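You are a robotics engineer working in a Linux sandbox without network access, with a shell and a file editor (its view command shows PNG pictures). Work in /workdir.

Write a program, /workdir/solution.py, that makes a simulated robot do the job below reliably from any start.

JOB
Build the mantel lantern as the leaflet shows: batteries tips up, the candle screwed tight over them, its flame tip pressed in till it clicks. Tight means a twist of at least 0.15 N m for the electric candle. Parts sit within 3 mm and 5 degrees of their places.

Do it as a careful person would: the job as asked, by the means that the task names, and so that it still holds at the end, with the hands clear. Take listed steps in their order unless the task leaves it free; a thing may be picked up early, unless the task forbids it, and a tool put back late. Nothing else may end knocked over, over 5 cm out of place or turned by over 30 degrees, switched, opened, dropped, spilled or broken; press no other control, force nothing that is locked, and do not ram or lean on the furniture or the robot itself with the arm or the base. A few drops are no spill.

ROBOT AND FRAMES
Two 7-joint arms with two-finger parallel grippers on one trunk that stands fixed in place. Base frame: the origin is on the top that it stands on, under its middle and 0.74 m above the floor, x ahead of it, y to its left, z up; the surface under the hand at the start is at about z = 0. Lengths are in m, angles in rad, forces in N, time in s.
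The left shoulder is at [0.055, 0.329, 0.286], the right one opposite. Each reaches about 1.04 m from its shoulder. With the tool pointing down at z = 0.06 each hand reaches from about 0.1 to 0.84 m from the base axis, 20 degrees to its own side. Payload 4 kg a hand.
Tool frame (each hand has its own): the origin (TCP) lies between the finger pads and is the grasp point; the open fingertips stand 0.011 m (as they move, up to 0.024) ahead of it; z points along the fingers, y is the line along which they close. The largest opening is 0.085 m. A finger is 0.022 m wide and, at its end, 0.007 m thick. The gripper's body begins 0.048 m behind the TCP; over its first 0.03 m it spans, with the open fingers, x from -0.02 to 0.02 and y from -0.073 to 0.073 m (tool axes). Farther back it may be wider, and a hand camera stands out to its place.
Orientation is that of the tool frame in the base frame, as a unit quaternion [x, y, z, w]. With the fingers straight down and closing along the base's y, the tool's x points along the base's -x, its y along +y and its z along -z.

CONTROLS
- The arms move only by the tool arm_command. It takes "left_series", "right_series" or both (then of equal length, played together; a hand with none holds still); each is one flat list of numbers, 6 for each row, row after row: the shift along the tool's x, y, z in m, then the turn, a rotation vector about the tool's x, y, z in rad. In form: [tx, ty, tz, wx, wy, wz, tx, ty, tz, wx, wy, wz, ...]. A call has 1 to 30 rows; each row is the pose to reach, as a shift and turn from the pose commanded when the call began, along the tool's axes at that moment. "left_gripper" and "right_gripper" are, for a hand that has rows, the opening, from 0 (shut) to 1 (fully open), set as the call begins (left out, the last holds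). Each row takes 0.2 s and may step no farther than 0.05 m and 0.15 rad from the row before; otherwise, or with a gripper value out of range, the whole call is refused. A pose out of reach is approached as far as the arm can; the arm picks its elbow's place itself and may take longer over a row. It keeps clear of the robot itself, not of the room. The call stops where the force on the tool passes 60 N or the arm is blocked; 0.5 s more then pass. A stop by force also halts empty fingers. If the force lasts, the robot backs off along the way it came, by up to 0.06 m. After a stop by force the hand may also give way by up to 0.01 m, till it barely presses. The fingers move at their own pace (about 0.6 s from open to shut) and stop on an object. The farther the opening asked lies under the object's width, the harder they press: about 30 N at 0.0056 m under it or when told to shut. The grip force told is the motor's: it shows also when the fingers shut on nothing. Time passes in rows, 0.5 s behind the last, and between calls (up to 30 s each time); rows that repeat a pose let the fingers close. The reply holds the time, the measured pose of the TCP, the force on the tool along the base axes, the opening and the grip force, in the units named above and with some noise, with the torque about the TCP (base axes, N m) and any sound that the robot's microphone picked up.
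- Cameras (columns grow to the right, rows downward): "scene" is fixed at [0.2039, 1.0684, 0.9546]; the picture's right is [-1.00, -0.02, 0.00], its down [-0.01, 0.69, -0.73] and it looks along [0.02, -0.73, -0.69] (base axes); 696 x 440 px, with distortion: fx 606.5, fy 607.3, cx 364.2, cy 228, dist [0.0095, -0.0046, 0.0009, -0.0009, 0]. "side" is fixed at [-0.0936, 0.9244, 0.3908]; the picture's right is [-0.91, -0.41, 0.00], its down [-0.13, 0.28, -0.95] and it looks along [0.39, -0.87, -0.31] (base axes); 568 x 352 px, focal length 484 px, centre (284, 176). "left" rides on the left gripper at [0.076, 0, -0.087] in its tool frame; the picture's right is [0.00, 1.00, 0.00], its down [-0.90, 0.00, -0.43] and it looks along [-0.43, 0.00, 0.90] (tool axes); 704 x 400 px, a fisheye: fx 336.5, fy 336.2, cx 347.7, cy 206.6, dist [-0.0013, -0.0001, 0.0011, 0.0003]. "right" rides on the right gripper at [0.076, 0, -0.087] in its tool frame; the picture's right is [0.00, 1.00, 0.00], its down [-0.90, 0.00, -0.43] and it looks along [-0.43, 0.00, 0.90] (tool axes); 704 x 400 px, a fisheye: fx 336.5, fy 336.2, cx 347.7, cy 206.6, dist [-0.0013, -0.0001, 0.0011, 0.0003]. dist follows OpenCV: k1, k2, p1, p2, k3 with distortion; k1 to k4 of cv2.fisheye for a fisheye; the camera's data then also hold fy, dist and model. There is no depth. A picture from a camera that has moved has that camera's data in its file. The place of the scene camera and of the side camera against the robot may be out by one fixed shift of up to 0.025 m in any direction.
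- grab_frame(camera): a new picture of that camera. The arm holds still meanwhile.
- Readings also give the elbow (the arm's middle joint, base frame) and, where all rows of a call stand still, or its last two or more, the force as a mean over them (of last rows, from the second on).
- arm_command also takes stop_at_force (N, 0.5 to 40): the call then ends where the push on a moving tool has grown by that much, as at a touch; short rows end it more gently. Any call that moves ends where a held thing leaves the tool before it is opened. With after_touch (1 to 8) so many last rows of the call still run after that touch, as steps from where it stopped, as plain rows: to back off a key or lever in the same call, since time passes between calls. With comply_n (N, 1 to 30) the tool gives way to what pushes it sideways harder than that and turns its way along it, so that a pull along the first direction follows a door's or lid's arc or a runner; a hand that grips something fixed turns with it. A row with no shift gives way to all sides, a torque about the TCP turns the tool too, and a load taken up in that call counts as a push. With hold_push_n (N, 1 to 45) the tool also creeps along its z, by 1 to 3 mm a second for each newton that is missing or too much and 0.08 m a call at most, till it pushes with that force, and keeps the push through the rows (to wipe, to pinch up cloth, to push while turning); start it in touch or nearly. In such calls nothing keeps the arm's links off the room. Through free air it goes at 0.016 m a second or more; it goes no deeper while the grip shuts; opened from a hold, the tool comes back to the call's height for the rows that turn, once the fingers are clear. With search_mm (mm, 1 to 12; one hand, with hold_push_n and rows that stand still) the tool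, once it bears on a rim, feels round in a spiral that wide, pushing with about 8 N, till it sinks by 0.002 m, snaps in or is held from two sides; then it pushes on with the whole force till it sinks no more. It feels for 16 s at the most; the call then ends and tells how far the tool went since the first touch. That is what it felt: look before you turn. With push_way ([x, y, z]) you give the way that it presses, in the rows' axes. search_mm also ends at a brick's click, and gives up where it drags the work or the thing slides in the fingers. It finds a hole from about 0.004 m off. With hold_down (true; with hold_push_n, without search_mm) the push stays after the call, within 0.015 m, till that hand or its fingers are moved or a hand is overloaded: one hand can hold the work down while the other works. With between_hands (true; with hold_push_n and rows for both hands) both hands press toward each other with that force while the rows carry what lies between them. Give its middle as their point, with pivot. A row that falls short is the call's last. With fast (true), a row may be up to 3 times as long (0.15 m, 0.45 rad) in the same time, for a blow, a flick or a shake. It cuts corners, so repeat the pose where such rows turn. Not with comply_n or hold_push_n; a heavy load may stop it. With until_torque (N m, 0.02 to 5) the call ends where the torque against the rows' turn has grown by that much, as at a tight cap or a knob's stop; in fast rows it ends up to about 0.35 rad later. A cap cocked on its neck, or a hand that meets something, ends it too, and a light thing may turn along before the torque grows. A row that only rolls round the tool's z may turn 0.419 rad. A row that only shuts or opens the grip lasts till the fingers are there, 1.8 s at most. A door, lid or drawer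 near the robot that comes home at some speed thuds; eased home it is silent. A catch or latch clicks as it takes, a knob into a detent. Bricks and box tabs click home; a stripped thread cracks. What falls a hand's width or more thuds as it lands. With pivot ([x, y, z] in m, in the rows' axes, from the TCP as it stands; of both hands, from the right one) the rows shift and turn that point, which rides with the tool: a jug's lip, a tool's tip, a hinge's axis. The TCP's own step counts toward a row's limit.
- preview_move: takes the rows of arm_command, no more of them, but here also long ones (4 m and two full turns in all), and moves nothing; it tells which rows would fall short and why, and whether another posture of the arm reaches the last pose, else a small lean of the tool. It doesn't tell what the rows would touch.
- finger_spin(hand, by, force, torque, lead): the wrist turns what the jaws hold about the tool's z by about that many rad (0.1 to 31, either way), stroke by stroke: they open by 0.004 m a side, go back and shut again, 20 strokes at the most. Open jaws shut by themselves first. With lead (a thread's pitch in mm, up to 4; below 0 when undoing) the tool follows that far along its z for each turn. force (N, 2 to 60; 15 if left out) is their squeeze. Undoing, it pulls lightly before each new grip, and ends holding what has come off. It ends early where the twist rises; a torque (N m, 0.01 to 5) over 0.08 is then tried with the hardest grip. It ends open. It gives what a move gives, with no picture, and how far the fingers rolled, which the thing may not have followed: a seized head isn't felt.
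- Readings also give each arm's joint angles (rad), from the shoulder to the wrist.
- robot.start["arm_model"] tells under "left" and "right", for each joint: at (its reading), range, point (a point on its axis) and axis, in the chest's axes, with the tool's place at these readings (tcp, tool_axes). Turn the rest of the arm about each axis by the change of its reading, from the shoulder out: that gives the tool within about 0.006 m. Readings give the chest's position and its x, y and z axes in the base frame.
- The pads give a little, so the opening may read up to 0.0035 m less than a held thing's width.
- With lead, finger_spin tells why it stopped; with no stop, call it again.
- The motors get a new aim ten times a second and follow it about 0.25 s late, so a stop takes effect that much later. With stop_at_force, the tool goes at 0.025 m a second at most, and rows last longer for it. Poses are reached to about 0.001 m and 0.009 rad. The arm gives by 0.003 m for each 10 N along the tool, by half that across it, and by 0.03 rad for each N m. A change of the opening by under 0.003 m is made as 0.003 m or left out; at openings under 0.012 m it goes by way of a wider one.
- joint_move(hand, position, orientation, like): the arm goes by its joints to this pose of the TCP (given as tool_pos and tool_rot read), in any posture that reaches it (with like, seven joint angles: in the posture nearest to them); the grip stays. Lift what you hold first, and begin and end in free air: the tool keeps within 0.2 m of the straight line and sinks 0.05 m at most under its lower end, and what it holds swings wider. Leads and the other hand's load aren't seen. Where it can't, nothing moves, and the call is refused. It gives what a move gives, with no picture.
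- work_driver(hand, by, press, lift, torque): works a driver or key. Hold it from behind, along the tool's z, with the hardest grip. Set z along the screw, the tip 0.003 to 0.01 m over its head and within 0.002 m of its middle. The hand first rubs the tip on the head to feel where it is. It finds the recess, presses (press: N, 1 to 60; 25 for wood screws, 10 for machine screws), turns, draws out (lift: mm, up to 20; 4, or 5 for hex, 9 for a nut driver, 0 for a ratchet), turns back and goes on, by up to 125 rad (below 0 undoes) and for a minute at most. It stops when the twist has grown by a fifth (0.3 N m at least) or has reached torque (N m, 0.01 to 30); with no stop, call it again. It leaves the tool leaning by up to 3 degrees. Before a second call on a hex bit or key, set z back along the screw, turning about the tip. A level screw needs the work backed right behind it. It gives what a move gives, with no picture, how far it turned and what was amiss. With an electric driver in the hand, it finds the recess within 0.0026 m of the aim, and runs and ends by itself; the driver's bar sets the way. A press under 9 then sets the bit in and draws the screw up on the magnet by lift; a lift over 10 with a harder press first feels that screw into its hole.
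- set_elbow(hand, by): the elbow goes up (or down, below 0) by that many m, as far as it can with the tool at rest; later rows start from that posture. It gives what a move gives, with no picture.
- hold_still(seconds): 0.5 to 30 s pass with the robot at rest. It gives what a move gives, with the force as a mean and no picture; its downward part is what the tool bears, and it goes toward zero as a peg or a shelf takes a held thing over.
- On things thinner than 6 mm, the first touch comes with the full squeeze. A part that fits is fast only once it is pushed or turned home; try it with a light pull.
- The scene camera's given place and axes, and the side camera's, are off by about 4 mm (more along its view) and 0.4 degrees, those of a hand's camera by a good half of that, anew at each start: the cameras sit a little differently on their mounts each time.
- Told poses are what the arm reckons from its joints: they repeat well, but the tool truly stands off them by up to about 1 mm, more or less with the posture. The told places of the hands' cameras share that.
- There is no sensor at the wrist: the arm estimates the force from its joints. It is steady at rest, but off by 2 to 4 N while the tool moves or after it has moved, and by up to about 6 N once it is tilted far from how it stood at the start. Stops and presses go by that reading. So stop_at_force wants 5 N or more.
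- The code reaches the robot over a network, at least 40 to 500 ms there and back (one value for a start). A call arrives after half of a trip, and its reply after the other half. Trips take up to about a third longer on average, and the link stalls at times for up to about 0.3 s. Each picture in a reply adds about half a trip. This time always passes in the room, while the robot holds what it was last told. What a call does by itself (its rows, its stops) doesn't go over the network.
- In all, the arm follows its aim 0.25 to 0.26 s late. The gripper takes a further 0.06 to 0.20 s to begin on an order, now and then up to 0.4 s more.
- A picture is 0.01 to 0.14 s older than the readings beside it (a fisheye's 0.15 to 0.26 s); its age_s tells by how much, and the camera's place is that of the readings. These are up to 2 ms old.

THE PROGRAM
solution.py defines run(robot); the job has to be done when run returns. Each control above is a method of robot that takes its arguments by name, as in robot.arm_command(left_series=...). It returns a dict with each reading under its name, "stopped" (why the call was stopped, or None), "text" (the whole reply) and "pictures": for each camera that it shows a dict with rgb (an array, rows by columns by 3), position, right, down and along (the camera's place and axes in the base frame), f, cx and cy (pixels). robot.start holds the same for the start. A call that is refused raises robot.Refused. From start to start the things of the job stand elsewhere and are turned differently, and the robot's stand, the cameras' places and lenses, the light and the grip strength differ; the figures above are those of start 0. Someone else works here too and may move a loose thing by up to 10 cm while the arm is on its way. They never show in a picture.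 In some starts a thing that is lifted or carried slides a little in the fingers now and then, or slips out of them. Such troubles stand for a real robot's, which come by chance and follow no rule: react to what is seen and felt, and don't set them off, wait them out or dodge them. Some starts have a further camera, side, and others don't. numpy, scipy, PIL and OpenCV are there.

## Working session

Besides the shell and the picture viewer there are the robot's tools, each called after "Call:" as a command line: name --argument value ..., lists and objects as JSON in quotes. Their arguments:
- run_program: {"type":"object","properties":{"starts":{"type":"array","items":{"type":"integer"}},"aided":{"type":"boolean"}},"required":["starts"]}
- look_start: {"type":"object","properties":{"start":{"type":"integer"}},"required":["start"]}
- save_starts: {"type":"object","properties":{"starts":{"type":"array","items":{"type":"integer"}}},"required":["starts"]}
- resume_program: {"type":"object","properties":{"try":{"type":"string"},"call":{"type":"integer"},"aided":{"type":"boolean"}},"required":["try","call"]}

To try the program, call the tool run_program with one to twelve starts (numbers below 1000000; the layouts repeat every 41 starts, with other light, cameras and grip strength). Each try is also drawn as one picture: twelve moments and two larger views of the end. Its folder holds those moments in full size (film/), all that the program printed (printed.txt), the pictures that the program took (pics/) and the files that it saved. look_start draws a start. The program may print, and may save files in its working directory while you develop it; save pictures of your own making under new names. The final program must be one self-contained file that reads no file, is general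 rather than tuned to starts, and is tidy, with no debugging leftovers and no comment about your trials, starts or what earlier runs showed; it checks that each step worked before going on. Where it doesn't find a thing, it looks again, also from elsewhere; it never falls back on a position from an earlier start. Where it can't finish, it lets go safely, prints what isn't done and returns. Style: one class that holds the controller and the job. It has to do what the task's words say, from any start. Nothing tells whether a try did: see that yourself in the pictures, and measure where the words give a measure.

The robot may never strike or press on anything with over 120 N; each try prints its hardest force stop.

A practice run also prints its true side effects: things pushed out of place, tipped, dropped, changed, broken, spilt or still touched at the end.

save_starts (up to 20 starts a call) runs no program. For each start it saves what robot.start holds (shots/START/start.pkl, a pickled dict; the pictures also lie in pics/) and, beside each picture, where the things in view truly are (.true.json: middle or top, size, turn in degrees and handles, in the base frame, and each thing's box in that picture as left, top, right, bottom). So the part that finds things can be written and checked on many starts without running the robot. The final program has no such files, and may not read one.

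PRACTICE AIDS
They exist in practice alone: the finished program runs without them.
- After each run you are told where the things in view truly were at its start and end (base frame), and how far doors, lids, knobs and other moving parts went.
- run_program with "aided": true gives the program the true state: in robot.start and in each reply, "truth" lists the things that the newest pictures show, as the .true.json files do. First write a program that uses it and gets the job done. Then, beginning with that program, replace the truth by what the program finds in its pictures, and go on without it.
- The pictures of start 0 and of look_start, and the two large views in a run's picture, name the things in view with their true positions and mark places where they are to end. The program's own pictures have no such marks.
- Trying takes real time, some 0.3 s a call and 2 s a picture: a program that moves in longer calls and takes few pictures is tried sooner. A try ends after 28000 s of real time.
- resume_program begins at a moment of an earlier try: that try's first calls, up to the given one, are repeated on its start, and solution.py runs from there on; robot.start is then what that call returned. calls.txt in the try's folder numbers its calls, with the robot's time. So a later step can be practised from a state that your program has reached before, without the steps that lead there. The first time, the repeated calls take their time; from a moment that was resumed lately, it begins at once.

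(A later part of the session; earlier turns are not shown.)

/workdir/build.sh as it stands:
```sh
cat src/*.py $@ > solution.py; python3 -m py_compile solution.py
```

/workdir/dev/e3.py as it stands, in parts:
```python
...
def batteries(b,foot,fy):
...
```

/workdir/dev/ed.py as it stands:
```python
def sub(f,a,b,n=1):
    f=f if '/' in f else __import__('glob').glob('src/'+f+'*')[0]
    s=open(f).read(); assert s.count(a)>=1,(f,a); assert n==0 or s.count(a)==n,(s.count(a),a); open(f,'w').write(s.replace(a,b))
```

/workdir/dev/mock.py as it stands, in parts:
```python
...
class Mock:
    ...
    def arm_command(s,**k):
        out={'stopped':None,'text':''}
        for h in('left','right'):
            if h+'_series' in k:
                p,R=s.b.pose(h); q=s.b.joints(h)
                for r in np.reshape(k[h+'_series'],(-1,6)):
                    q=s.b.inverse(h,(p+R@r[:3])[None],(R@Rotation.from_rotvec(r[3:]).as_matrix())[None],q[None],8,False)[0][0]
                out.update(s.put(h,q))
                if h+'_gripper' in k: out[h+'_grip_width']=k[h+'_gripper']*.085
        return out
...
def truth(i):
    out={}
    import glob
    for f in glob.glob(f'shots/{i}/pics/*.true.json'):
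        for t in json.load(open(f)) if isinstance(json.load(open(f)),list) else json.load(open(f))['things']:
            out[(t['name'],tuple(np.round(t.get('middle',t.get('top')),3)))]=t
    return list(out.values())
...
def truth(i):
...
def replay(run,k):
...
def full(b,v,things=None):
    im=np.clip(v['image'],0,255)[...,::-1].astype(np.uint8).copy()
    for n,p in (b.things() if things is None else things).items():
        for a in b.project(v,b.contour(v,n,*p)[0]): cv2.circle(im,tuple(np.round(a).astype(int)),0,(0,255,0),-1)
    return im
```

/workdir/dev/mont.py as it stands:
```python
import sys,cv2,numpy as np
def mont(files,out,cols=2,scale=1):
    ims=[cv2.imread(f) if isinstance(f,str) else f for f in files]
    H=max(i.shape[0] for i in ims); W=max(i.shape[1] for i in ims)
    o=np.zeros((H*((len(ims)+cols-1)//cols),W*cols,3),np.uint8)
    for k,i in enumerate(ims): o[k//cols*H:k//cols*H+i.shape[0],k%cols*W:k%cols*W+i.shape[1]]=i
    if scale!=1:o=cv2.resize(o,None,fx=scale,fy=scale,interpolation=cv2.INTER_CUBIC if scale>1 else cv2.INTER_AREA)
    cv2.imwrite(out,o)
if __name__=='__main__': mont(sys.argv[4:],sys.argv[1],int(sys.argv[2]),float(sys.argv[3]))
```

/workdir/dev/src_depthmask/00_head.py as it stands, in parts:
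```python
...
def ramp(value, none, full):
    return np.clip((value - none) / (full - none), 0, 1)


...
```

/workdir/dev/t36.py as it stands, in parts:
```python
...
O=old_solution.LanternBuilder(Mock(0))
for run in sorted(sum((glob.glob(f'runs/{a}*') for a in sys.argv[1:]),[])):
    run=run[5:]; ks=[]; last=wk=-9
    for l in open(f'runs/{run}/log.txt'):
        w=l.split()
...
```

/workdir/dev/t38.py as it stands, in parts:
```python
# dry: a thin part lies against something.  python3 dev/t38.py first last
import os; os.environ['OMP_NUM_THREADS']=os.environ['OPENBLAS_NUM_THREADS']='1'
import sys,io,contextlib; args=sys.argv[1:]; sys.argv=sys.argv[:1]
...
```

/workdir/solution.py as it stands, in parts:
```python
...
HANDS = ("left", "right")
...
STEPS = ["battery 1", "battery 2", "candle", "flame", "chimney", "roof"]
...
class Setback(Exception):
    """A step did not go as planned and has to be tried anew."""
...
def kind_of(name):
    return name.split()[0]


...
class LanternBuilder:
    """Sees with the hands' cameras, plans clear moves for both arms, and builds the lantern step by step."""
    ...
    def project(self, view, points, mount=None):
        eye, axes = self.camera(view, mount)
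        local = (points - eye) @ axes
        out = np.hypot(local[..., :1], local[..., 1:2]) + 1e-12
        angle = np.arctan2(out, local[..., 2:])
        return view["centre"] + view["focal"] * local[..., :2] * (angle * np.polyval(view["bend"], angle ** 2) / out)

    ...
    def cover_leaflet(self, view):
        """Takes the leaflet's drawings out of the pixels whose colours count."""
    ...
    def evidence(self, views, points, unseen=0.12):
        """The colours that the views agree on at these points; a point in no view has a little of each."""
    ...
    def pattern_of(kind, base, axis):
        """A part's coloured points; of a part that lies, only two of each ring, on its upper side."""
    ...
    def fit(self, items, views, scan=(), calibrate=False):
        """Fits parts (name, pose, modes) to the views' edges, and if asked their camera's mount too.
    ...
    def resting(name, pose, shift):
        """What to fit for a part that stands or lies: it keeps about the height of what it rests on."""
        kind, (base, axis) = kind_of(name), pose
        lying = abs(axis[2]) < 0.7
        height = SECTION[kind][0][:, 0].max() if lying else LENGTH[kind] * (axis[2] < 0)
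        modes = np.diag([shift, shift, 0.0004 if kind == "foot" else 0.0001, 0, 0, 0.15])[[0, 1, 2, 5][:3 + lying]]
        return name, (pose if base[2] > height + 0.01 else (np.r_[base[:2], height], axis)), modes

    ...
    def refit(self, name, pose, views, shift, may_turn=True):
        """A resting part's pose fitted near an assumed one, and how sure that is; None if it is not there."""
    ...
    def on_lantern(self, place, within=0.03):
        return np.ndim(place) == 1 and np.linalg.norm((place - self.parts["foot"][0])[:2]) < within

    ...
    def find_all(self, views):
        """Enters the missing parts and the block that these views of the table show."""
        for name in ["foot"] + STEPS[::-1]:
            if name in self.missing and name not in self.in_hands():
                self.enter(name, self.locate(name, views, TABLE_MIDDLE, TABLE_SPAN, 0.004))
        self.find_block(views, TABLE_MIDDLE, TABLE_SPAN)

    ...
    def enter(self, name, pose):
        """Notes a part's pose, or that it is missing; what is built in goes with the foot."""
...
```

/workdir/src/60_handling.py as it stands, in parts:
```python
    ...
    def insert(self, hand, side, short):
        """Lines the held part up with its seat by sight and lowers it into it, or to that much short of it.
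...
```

```bash
cd /workdir; ls runs/042_start205/pics | head -12 | tr '\n' ' '; cat > dev/t40.py <<'E'
from mock import *
from solution import *
from mont import mont
ims=[]
for k in map(int,sys.argv[2].split(',')):
    b,v=replay(sys.argv[1],k); n=sys.argv[3].replace('_',' '); pose=b.parts[n]
    pose=b.fit([b.resting(n,pose,.004)],[v],[n])[0][0]
    print(k,b.wood[v['hand']],[(c,float(np.round(b.evidence([v],p,.5)[:,c].mean(),2))) for c,p in b.pattern_of(kind_of(n),*pose)])
    im=full(b,v,{}); 
    for c,p in b.pattern_of(kind_of(n),*pose):
        for a in b.project(v,p):
            cv2.circle(im,tuple(np.round(a).astype(int)),2,(0,0,255),1); x,y=np.round(a).astype(int)
            if 0<=x<704 and 0<=y<400: print('   ',c,v['image'][y,x].round(),end='')
    print(); ims.append(im)
mont(ims,'v/a.png',2,1)
E
python3 dev/t40.py 042_start205 6,14,15,28 battery_1 2>&1 | tail -n 12 | cut -c1-330
```

```text
123_left.json 123_left.png 127_left.json 127_left.png 131_left.json 131_left.png 134_left.json 134_left.png 139_left.json 139_left.png 144_left.json 144_left.png 6 [ 4.5567  0.2198 -0.3782] [(6, 0.5), (4, 0.5), (0, 0.5)]
    4 [117.  94.  64.]    0 [117.  93.  63.]
14 [ 4.584   0.2058 -0.3386] [(6, 0.34), (4, 1.0), (0, 1.0)]
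    6 [ 55.  82. 129.]    6 [ 57.  84. 130.]    4 [157. 159. 148.]    0 [86. 68. 47.]    0 [99. 78. 53.]    0 [94. 74. 49.]    0 [99. 78. 53.]
15 [ 4.5612  0.2046 -0.3307] [(6, 0.18), (4, 0.03), (0, 0.99)]
    6 [ 54.  83. 131.]    6 [ 61.  87. 132.]    4 [87. 77. 62.]    0 [125. 102.  75.]    0 [113.  94.  70.]    0 [110.  94.  74.]    0 [114.  96.  73.]
28 [ 4.5208  0.2046 -0.3309] [(6, 0.2), (4, 0.09), (0, 1.0)]
    6 [ 50.  78. 124.]    6 [ 59.  86. 128.]    4 [85. 77. 63.]    0 [122. 101.  75.]    0 [114.  94.  70.]    0 [114.  95.  73.]    0 [107.  89.  69.]
```

View /workdir/v/a.png

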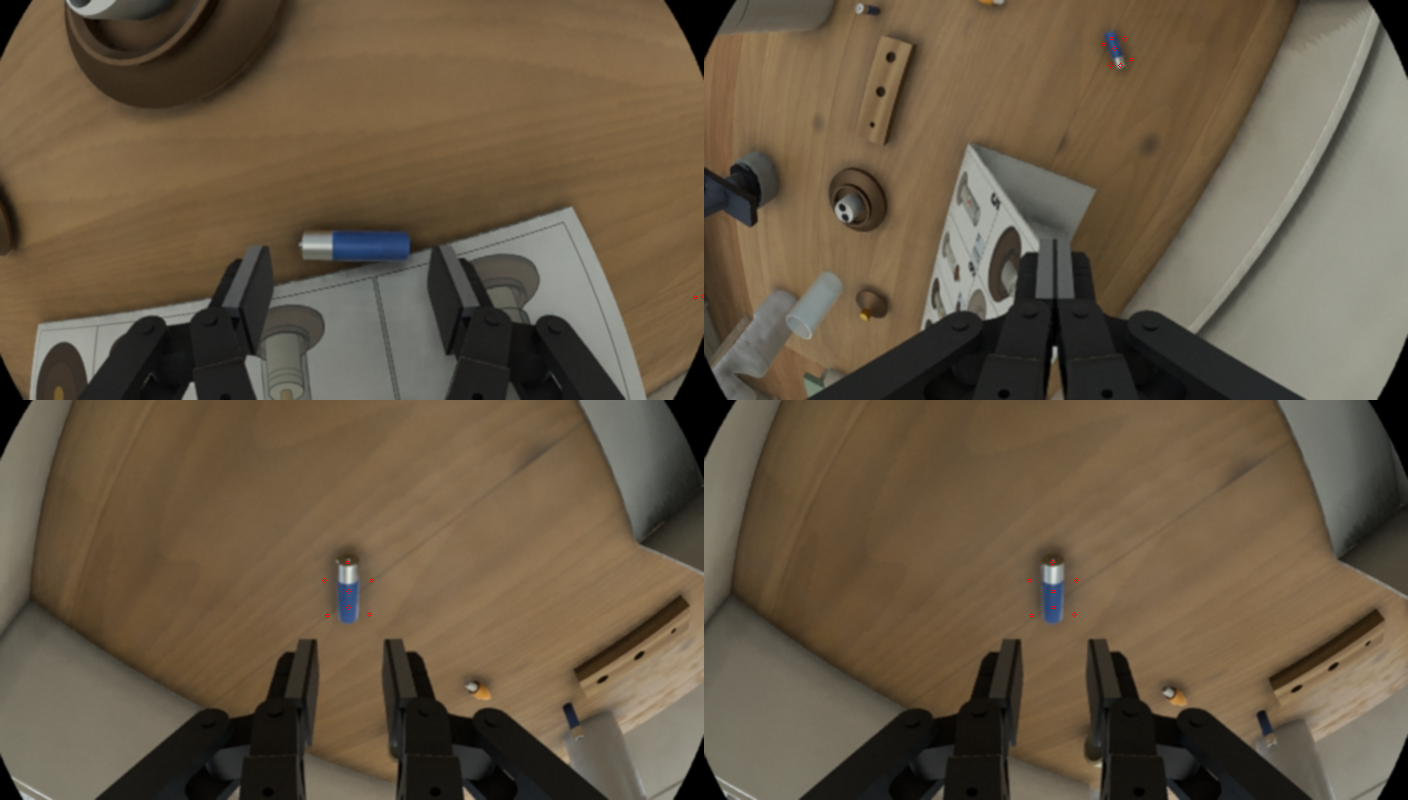

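```bash
cd /workdir; python3 - <<'E'
import sys; sys.path.insert(0,'dev')
from ed import sub
sub('20','''BLUE: ramp(blue, 0.25, 0.45) * ramp(light, 0, -0.3),''','''BLUE: np.maximum(ramp(blue, 0.25, 0.45) * ramp(light, 0, -0.3), ramp(blue - red, 0.68, 0.92)),''')
E
./build.sh; python3 dev/t40.py 042_start205 14,15,28 battery_1 2>&1 | grep -v "^ " | cut -c1-200; grep -l "survey_views\|find_all" dev/*.py; for s in 233 209 206; do echo == $s; grep -v "view \|block\|register" runs/041_start$s/log.txt | grep -B8 "Setback" | grep -v "battery\|lower\|watcher" | cut -c1-150; done
```

```text
14 [ 4.584   0.2058 -0.3386] [(6, 1.0), (4, 1.0), (0, 1.0)]
15 [ 4.5612  0.2046 -0.3307] [(6, 1.0), (4, 0.03), (0, 0.99)]
28 [ 4.5208  0.2046 -0.3309] [(6, 1.0), (4, 0.09), (0, 1.0)]
dev/cands.py
dev/good_024.py
dev/good_026.py
dev/good_027.py
dev/good_028.py
dev/good_030.py
dev/good_032.py
dev/good_038.py
dev/good_040.py
dev/mock.py
dev/old_solution.py
dev/t3.py
dev/t4.py
dev/t5.py
dev/t6.py
== 233
[184] blue height 0.021
[213] grasp [-0.0002  0.0007 -0.0002]
[216] refused right 2 [ 0.71   0.915 -0.141  2.072  1.628 -0.934 -0.195] [ 0.4902  0.5078 -0.3105  2.0768  0.7239  0.024   0.4787] [0.1412 0.1447 0.08
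[218] !! joint_move None stopped (right hand): the held thing left the tool; the commanded pose is now the measured one
--
[516] refit flame [ 0.257  -0.2003  0.0072  0.4146 -0.91    0.    ] 0.74 1.01
[518] gone flame
[518] refit flame [ 0.2587 -0.1998  0.0072  0.4064 -0.9137  0.    ] 0.12 0.0466
[518] refit flame [ 0.2766 -0.2404  0.0072 -0.3879  0.9217  0.    ] 0.1257 0.0466
[518] refit flame [ 0.2132 -0.2029  0.0072  0.1061 -0.9944  0.    ] 0.3698 0.6401
[518] refit flame [ 0.2079 -0.1543  0.0072  0.9936 -0.1126  0.    ] 0.4964 0.6552
[518] refit flame [ 0.272  -0.3395  0.0072 -0.4465  0.8948  0.    ] 0.4759 0.1727
[518] refit flame [ 0.2508 -0.2993  0.0072  0.5823 -0.813   0.    ] 0.311 0.1336
[518] Setback: the flame is not where it was
== 209
[303] inspect candle [-0.0002 -0.0001 -0.0008] [0.0019 0.0013 1.    ] 0.7521 0.7523
[367] !! finger_spin None the twist at the wrist rose to the torque asked for
[367] spin 12.374 6 [ 0.4476 -0.0124  0.0922] 0.52
[372] gone roof
[372] inspect candle [ 0.0002  0.0004 -0.0045] [-0.0007 -0.0032  1.    ] 0.7654 0.7653
[372] plan flame 2.7542 left [ 0.9848  0.     -0.1736] [-0.  0. -1.]
[383] refit flame [ 0.6301 -0.022   0.0072 -0.0164 -0.9999  0.    ] 0.7229 1.0005
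[383] Setback: the flame is not where it was
--
[457] gone roof
[457] refit foot [ 0.4485 -0.0114 -0.0001  0.      0.      1.    ] 0.6848 0.6764
[457] measure flame [ 0.0005  0.0001 -0.0003] [ 0.9991 -0.0105 -0.0413] 0.6563 0.7195 [ 0.4464 -0.011   0.02  ] 0.7135
[465] gone roof
[466] gone roof
[466] refit foot [ 0.4481 -0.0107 -0.      0.      0.      1.    ] 0.7115 0.6187
[466] inspect flame [ 0.0034 -0.0021  0.001 ] [ 0.0088 -0.019   0.9998] 0.5563 0.7846
[466] Setback: the flame does not stand in its seat
== 206
[426] !! finger_spin None the twist at the wrist rose to the torque asked for
[426] spin 12.374 6 [0.4272 0.1243 0.0931] -0.749
[430] inspect candle [ 0.0006  0.0001 -0.0048] [-0.0026 -0.0004  1.    ] 0.7039 0.704
[430] plan flame 3.1378 left [ 0.9613  0.     -0.2756] [ 0. -0. -1.]
[442] refit flame [0.2749 0.1247 0.0072 0.6942 0.7198 0.    ] 0.7104 1.0005
[444] refit flame [0.2747 0.1252 0.0072 0.6968 0.7173 0.    ] 0.6928 0.2169
[444] refit flame [ 0.3022  0.153   0.0072 -0.7087 -0.7055  0.    ] 0.5168 0.1919
[450] grasp [ 0.0003 -0.0001 -0.0016]
[453] Setback: the fingers did not close on the flame
[454] plan flame 3.2918 right [ 0.9613  0.     -0.2756] [ 0. -0. -1.]
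[467] gone flame
[467] refit flame [0.2747 0.1218 0.0072 0.7304 0.683  0.    ] 0.1261 0.0466
[467] refit flame [ 0.3085  0.1485  0.0072 -0.7766 -0.63    0.    ] 0.1564 0.0466
[467] refit flame [0.2822 0.0629 0.0072 0.6453 0.7639 0.    ] 0.7202 0.2169
[467] refit flame [ 0.3084  0.0933  0.0072 -0.656  -0.7547  0.    ] 0.5893 0.1973
[467] refit flame [ 0.4221  0.1202  0.0072 -0.342   0.9397  0.    ] 0.0 0.699
[467] refit flame [ 0.4376  0.0797  0.0072 -0.9397  0.342   0.    ] 0.0 0.5014
[467] Setback: the flame is not where it was
```

```bash
cd /workdir; for f in runs/03[3-9]*/log.txt runs/04[01]*/log.txt; do awk -v f=$f '$2=="refit" && $(NF-1)>0.58 && $NF<=0.15 {print substr(f,6,12), prev, "||", $0} {if($2=="refit") prev=$(NF-1)" "$NF}' $f; done | sed 's/  */ /g' | cut -c1-150 | tail -n 40; grep -v "view \|block\|register" runs/041_start227/log.txt | grep -B6 -A3 "chimney does not" | cut -c1-160
```

```text
033_start102 0.8047 0.1973 || [1063] refit battery 1 [ 0.277 -0.2292 0.0068 0.2494 0.9684 0. ] 0.8157 0.1195
038_start134 0.7275 0.8572 || [215] refit battery 2 [ 0.57 -0.0738 0.0068 -0.9681 -0.2507 0. ] 0.6872 0.1489
038_start134 0.6872 0.1489 || [215] refit battery 2 [ 0.5245 -0.0855 0.0068 0.9682 0.25 0. ] 0.6271 0.1096
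038_start134 0.6271 0.1096 || [215] refit battery 2 [ 0.57 -0.0738 0.0068 -0.968 -0.2509 0. ] 0.6872 0.1489
038_start134 0.6872 0.1489 || [215] refit battery 2 [ 0.5245 -0.0855 0.0068 0.9682 0.2503 0. ] 0.6272 0.1096
038_start134 0.6811 0.1545 || [246] refit battery 2 [ 0.5247 -0.0854 0.0068 0.9692 0.2464 0. ] 0.6189 0.1147
038_start134 0.6766 0.2332 || [250] refit battery 2 [ 0.5245 -0.0853 0.0068 0.968 0.251 0. ] 0.6199 0.0558
040_start166 0.6029 0.689 || [196] refit battery 1 [0.4929 0.1438 0.0068 0.7219 0.692 0. ] 0.6951 0.1063
040_start166 0.6951 0.1063 || [196] refit battery 1 [ 0.5267 0.1762 0.0068 -0.7212 -0.6928 0. ] 0.6393 0.0466
040_start166 0.6393 0.0466 || [196] refit battery 1 [ 0.5267 0.1762 0.0068 -0.7218 -0.6921 0. ] 0.6388 0.0466
040_start166 0.6388 0.0466 || [196] refit battery 1 [0.4929 0.1438 0.0068 0.7223 0.6915 0. ] 0.695 0.1063
040_start166 0.5481 0.7126 || [233] refit battery 1 [0.4934 0.1436 0.0068 0.7176 0.6965 0. ] 0.6674 0.1251
040_start166 0.6674 0.1251 || [233] refit battery 1 [ 0.527 0.1763 0.0068 -0.7176 -0.6964 0. ] 0.6099 0.0465
040_start166 0.6706 0.4691 || [268] refit battery 1 [ 0.5267 0.1764 0.0068 -0.7157 -0.6984 0. ] 0.6203 0.0466
040_start166 0.7002 0.4766 || [271] refit battery 1 [ 0.527 0.1766 0.0068 -0.7169 -0.6972 0. ] 0.6371 0.0466
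041_start224 0.6313 0.1864 || [196] refit battery 1 [ 0.3685 -0.0548 0.0068 -0.8989 0.4382 0. ] 0.5806 0.1282
041_start233 0.6921 0.1569 || [263] refit battery 2 [ 0.3759 0.1458 0.0068 -0.5417 0.8406 0. ] 0.6431 0.1063
[573] refit chimney [ 0.22   -0.3642 -0.0001  0.      0.      1.    ] 0.6713 0.7266
[576] refit chimney [ 0.2202 -0.364  -0.0001  0.      0.      1.    ] 0.7464 0.6508
[579] grasp [-0.0008 -0.0001 -0.0001]
[599] watcher left [0.0715 0.2669 0.2028] 2.1755 0.1288 0.9962 0.0
[602] refit foot [ 0.2393 -0.0955 -0.0001  0.      0.      1.    ] 0.6625 0.5954
[602] measure chimney [-0.0118 -0.     -0.0148] [ 0.8478  0.0015 -0.5303] 0.2047 0.4285 0.418 [ 0.2387 -0.0958 -0.0001] 0.6659
[602] Setback: the chimney does not sit in the fingers as it did
[615] refused right 2 [ 0.9441 -0.5962  0.0715  2.406   0.7585  0.6523  0.8858] [ 0.5277 -0.1409  0.0356  2.1603  1.5915 -0.5106  0.1138] [ 0.3367 -0.199   0.36
[619] refused right 1 [ 0.7359 -0.3686  0.0536  2.2832  1.175   0.0708  0.4998] [ 0.5277 -0.1409  0.0356  2.1603  1.5915 -0.5106  0.1138] [ 0.4091 -0.0732  0.45
[633] watcher left [0.0715 0.2669 0.2028] 2.6458 0.1557 0.8746 0.0
[636] measure chimney [-0.0206  0.0002  0.0318] [ 0.7859 -0.0019 -0.6183] 0.3834 0.4922 0.5745 [ 0.2395 -0.0897  0.0001] 0.6742
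[636] Setback: the chimney does not sit in the fingers as it did
[650] watcher left [0.14   0.14   0.3114] 2.7501 0.0897 0.9998 0.0
[652] refit foot [ 0.2393 -0.0931 -0.      0.      0.      1.    ] 0.7135 0.7156
[652] measure chimney [ 0.0005 -0.0011 -0.0008] [ 0.7857  0.0063 -0.6186] 0.803 0.8029 [ 0.2392 -0.0929 -0.0001] 0.7155
```

```bash
cd /workdir; python3 - <<'E'
import sys; sys.path.insert(0,'dev')
from ed import sub
sub('30','''        there = strength > 0.35 and likeness > 0.5 or strength > 0.5 and (likeness > 0.15 or built_in)
''','''        there = strength > (0.35 if likeness > 0.5 else 0.5 if likeness > 0.15 or built_in else 0.64)
''')
E
./build.sh; cat > dev/t41.py <<'E'
# old against new: find_all on the surveys, and confirm on batteries.  python3 dev/t41.py runprefix...
import os; os.environ['OMP_NUM_THREADS']=os.environ['OPENBLAS_NUM_THREADS']='1'
from mock import *
import solution, old_solution
from solution import *
def colours(b,v,old):
    if old:
        f=solution.LanternBuilder.colours; solution.LanternBuilder.colours=staticmethod(old_solution.LanternBuilder.colours)
for run in sorted(sum((glob.glob(f'runs/{a}*') for a in sys.argv[1:]),[])):
    run=run[5:]; L=[l.replace('[',' ').replace(']',' ').split() for l in open(f'runs/{run}/log.txt')]
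    V=[]
    for k in range(1,7): b,v=replay(run,k); V.append(v)
    b,_=replay(run,7); want=dict(b.parts); b.note=lambda *w:None
    for h in HANDS: b.state[h+'_grip_width']=.085
    b.parts={}; b.missing=dict.fromkeys(['foot']+STEPS); b.block=None
    for v in V:
        if 'leaflet' in b.room: b.cover_leaflet(v)
    blk=b.room.pop('block',None); b.find_all(V); o=''
    for n,p in want.items():
        d=min([np.linalg.norm(p[0]-q[0])+.02*np.linalg.norm(p[1]-q[1]) for m,q in b.parts.items() if kind_of(m)==kind_of(n)],default=9)
        if d>.006: o+=f' {n}:{d:.3f}'
    for i,w in enumerate(L):
        if w[1]=='view' and int(w[2])>7:
            nx=[x for x in L[i+1:i+3] if x[1]!='block'][:1]
            if nx and nx[0][1]=='refit' and nx[0][2]=='battery' and L[i-1][1]!='view' and float(nx[0][-1])<.5:
                b,v=replay(run,int(w[2])); n='battery '+nx[0][3]; b.note=lambda *w:None
                if n not in b.parts: continue
                p=b.parts[n]; r=b.refit(n,p,[v],.004)
                o+=' | %s %s/%s>'%(w[2],nx[0][-2][:4],nx[0][-1][:4])+('none' if not r else '%.2f%s'%(r[1],' FLIP' if r[0][1]@p[1]<0 else ''))
    print(run,o,flush=True)
E
(timeout 570 python3 dev/t41.py 041 040 > /tmp/a.txt 2>&1 &); timeout 570 python3 dev/t41.py 038 039 > /tmp/b.txt 2>&1; sleep 5; cat /tmp/a.txt /tmp/b.txt | cut -c1-220 | tail -n 60
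```

```text
Traceback (most recent call last):
  File "/workdir/dev/t41.py", line 17, in <module>
    if 'leaflet' in b.room: b.cover_leaflet(v)
                            ~~~~~~~~~~~~~~~^^^
  File "/workdir/solution.py", line 562, in cover_leaflet
    slope = self.rays[view["hand"]] @ (normals @ axes).T.astype(np.float32)
            ~~~~~~~~~^^^^^^^^^^^^^^
KeyError: 'right'
Traceback (most recent call last):
  File "/workdir/dev/t41.py", line 17, in <module>
    if 'leaflet' in b.room: b.cover_leaflet(v)
                            ~~~~~~~~~~~~~~~^^^
  File "/workdir/solution.py", line 562, in cover_leaflet
    slope = self.rays[view["hand"]] @ (normals @ axes).T.astype(np.float32)
            ~~~~~~~~~^^^^^^^^^^^^^^
KeyError: 'right'
```

```bash
cd /workdir; sed -i 's/    for k in range(1,7): b,v=replay(run,k); V.append(v)/    R={}\n    for k in range(1,7): b,v=replay(run,k); V.append(v); R.update(b.rays)/; s/    b,_=replay(run,7); want=dict(b.parts);/    b,_=replay(run,7); b.rays=R; want=dict(b.parts);/' dev/t41.py
(timeout 570 python3 dev/t41.py 041 040 > /tmp/a.txt 2>&1 &); timeout 570 python3 dev/t41.py 038 039 > /tmp/b.txt 2>&1; sleep 5; cat /tmp/a.txt /tmp/b.txt | cut -c1-220 | tail -n 60
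```

```text
040_start147  | 26 0.54/0.33>0.18
040_start148 
040_start149 
040_start150 
040_start152 
040_start165  | 18 0.12/0.04>none | 33 0.81/0.21>0.18 | 34 0.81/0.20>0.17
040_start166  | 18 0.57/0.20>0.12 | 24 0.69/0.10>0.15 | 28 0.66/0.12>0.16 | 32 0.67/0.46>0.57 | 33 0.70/0.47>0.69 | 40 0.84/0.21>0.18 | 41 0.83/0.20>0.17
040_start168  | 17 0.78/0.21>0.17 | 18 0.80/0.21>0.17
040_start177 
040_start181  flame:0.011 battery 1:0.329
040_start184 
040_start192  | 26 0.63/0.20>0.13 | 31 0.61/0.19>0.12
041_start205  | 22 0.07/0.04>none
041_start206  | 25 0.75/0.21>0.16 | 26 0.80/0.20>0.17
041_start207  | 17 0.63/0.21>0.14 | 18 0.59/0.20>0.12 | 25 0.83/0.21>0.18 | 26 0.83/0.21>0.18
041_start209  flame:0.009 | 25 0.64/0.21>0.14 | 26 0.54/0.20>0.11
041_start211 
041_start212 
041_start215 
041_start218 
041_start224  | 22 0.63/0.18>0.14
041_start225 
041_start227 
041_start233  | 30 0.69/0.15>0.15
038_start123  candle:0.115
038_start124  | 25 0.77/0.21>0.17 | 26 0.77/0.20>0.16
038_start125  | 17 0.63/0.21>0.13 | 18 0.59/0.20>0.12 | 25 0.81/0.21>0.18 | 26 0.83/0.20>0.17
038_start126 
038_start127  | 25 0.65/0.21>0.14 | 26 0.53/0.21>0.11
038_start128 
038_start129 
038_start130 
038_start132 
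038_start133 
038_start134  candle:0.106 | 25 0.62/0.21>0.13 | 26 0.59/0.18>0.11 | 30 0.68/0.14>0.15 | 34 0.68/0.15>0.15 | 35 0.67/0.23>0.53
038_start172 
039_start135 
039_start136  | 23 0.61/0.20>0.13
039_start137  | 26 0.55/0.16>0.09
039_start138 
039_start139 
039_start140 
039_start141 
039_start142 
039_start143 
039_start144 
039_start145 
039_start146  | 18 0.55/0.16>0.09
```

```bash
cd /workdir; grep "refit battery" runs/040_start181/log.txt | head -8 | cut -c1-130; cat > /tmp/q.py <<'E'
import sys; sys.path.insert(0,'dev')
from mock import *
from solution import *
print({k:v[0] for k,v in truth(17).items() if 'batt' in k})
run='040_start181'; V=[]; R={}
for k in range(1,7): b,v=replay(run,k); V.append(v); R.update(b.rays)
b,_=replay(run,7); b.rays=R; print({k:v[0] for k,v in b.parts.items() if 'batt' in k})
b.parts={}; b.missing=dict.fromkeys(['foot']+STEPS); b.block=None; n=b.note; b.note=lambda *w:n(*w) if 'batt' in str(w[1]) else None
for v in V: b.cover_leaflet(v)
b.room.pop('block',None); b.find_all(V); print({k:v[0] for k,v in b.parts.items() if 'batt' in k})
E
python3 /tmp/q.py | cut -c1-150
```

```text
[34] refit battery 2 [ 0.1099 -0.0415 -0.      0.      0.      1.    ] 0.7473 0.9879
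[34] refit battery 1 [ 0.3914 -0.211  -0.      0.      0.      1.    ] 0.7842 0.6155
[34] refit battery 1 [ 0.1166 -0.0445  0.0068 -0.7966  0.6045  0.    ] 0.4517 0.8914
[34] refit battery 1 [ 0.1168 -0.0453  0.0068 -0.7945  0.6073  0.    ] 0.4525 0.9904
[111] refit battery 1 [ 0.3919 -0.2095 -0.      0.      0.      1.    ] 0.6035 0.7696
[114] refit battery 1 [ 0.3918 -0.2094 -0.      0.      0.      1.    ] 0.5712 0.7696
[180] refit battery 2 [ 0.1112 -0.0424  0.      0.      0.      1.    ] 0.6332 0.9665
[182] refit battery 2 [ 0.1115 -0.0424  0.      0.      0.      1.    ] 0.6283 0.9887
{'battery 1': array([ 0.112, -0.043,  0.   ]), 'battery 2': array([ 0.392, -0.21 ,  0.   ])}
{'battery 2': array([ 0.1099, -0.0415, -0.    ]), 'battery 1': array([ 0.3914, -0.211 , -0.    ])}
refit battery 2 [ 0.1099 -0.0415 -0.      0.      0.      1.    ] 0.7473543674392774 0.9879329549478618
refit battery 1 [ 0.1166 -0.0445  0.0068 -0.7977  0.6031  0.    ] 0.4515648967844255 0.8913920529155862
refit battery 1 [ 0.1168 -0.0453  0.0068 -0.7924  0.61    0.    ] 0.4510269743341609 0.9904170303483683
refit battery 1 [ 0.3928 -0.2093 -0.      0.      0.      1.    ] 0.7754259409084721 0.5388922887598135
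{'battery 2': array([ 0.1099, -0.0415, -0.    ]), 'battery 1': array([ 0.1168, -0.0453,  0.0068])}
```

```bash
cd /workdir; python3 - <<'E'
import sys; sys.path.insert(0,'dev')
from ed import sub
sub('30','''                 if all(np.linalg.norm((base + half * axis - middle)[:2]) > 0.013 for middle in others)]
''','''                 if all(np.linalg.norm((base + share * half * axis - middle)[:2]) > 0.013
                        for middle in others for share in (0.4, 1, 1.6))]
''')
E
./build.sh; python3 /tmp/q.py | tail -n 3 | cut -c1-150; (timeout 570 python3 dev/t41.py 041 040 > /tmp/a.txt 2>&1 &); timeout 570 python3 dev/t41.py 038 039 > /tmp/b.txt 2>&1; sleep 5; cat /tmp/a.txt /tmp/b.txt | cut -d'|' -f1 | grep ":" | tail; grep -v "block\|register" runs/042_start205/log.txt | sed -n '/plan battery 2/,$p' | grep -B7 Setback | cut -c1-140 | head -40
```

```text
refit battery 2 [ 0.1099 -0.0415 -0.      0.      0.      1.    ] 0.7473543674392774 0.9879329549478618
refit battery 1 [ 0.3928 -0.2093 -0.      0.      0.      1.    ] 0.7754826197630464 0.5388915385849137
{'battery 2': array([ 0.1099, -0.0415, -0.    ]), 'battery 1': array([ 0.3928, -0.2093, -0.    ])}
040_start181  flame:0.011
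041_start209  flame:0.009 
038_start123  candle:0.115
038_start127  battery 1:0.007 
038_start134  candle:0.106 
[721] view 59 right
[721] blue height 0.021
[721] inspect battery 2 [-0.0002 -0.0005 -0.0004] [0.0005 0.0045 1.    ] 0.7423 0.7435
[721] plan candle 1.2025 left [ 0.7071  0.     -0.7071] [ 0. -0. -1.]
[735] view 60 left
[735] refit candle [0.2614 0.4823 0.0228 0.9744 0.2249 0.    ] 0.5203 0.7031
[735] refit candle [ 0.3348  0.4993  0.0228 -0.9747 -0.2236  0.    ] 0.6347 0.7578
[735] Setback: the candle is not where it was
--
[931] view 73 left
[931] refit flame [ 0.3549  0.3995  0.0072 -0.9974 -0.0726  0.    ] 0.7618 1.0068
[934] gone flame
[934] view 74 left
[934] refit flame [ 0.3549  0.3996  0.0072 -0.9984 -0.056   0.    ] 0.083 0.0466
[934] refit flame [0.3092 0.3974 0.0072 0.9989 0.0473 0.    ] 0.1049 0.0466
[934] refit flame [ 0.3105  0.3619  0.0072 -0.9102 -0.4142  0.    ] 0.7275 1.01
[934] Setback: the flame is not where it was
```

```bash
cd /workdir; python3 - <<'E'
import sys; sys.path.insert(0,'dev')
from ed import sub
sub('70','''        if not plan:
            raise Setback(f"the {name} cannot be taken")
''','''        if not plan:
            if not self.on_lantern(self.parts[name][0]):      # another look may show it elsewhere
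                self.enter(name, None)
            raise Setback(f"the {name} cannot be taken")
''')
sub('70','tries=12','tries=16')
E
./build.sh; python3 -m py_compile solution.py; python3 dev/t9.py 0 7 2>&1 | tail -n 3 | cut -c1-200; sed -n '/def take/,/def install/p' solution.py
```

```text
0  ba:l45/3.9 w2 ba:r0/2.4 w3 ca:l85/3.7 w2 w4 fl:l74/3.1 w2 w3 ch:l0/0.9 w3 ro:l0/1.6 w3 t16
7  ba:l0/2.5 w3 ba:r0/2.8 w3 ca:r55/1.0 w5 w4 fl:r74/3.4 w3 w4 ch:r15/0.9 w2 ro:l0/2.5 w3 t21
    def take(self, name):
        """Gets a part into a hand in a grip that can seat it, if need be by way of a better spot; gives the hand."""
        plan = self.plan_pick(name, self.best_seating)
        if not plan and self.blocked:
            self.blocked.clear()
            plan = self.plan_pick(name, self.best_seating)
        if not plan and name == "chimney" and self.parts[name][1][2] < 0.7:       # either end may be its top
            self.parts[name] = end_for_end(name, self.parts[name])
            plan = self.plan_pick(name, self.best_seating)
        if not plan and self.block and not self.block_shifted:
            block = self.room.pop("block")
            hindered = self.plan_pick(name, self.best_seating)
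            self.room["block"] = block
            if hindered:
                with contextlib.suppress(Setback):
                    self.shift_block(name)
                self.withdraw()
                plan = self.plan_pick(name, self.best_seating)
        if not plan:
            self.move_aside(name)
            plan = self.plan_pick(name, self.best_seating)
        if not plan:
            if not self.on_lantern(self.parts[name][0]):      # another look may show it elsewhere
                self.enter(name, None)
            raise Setback(f"the {name} cannot be taken")
        self.pick(*plan)
        return plan[0]

    def install(self, name):
```

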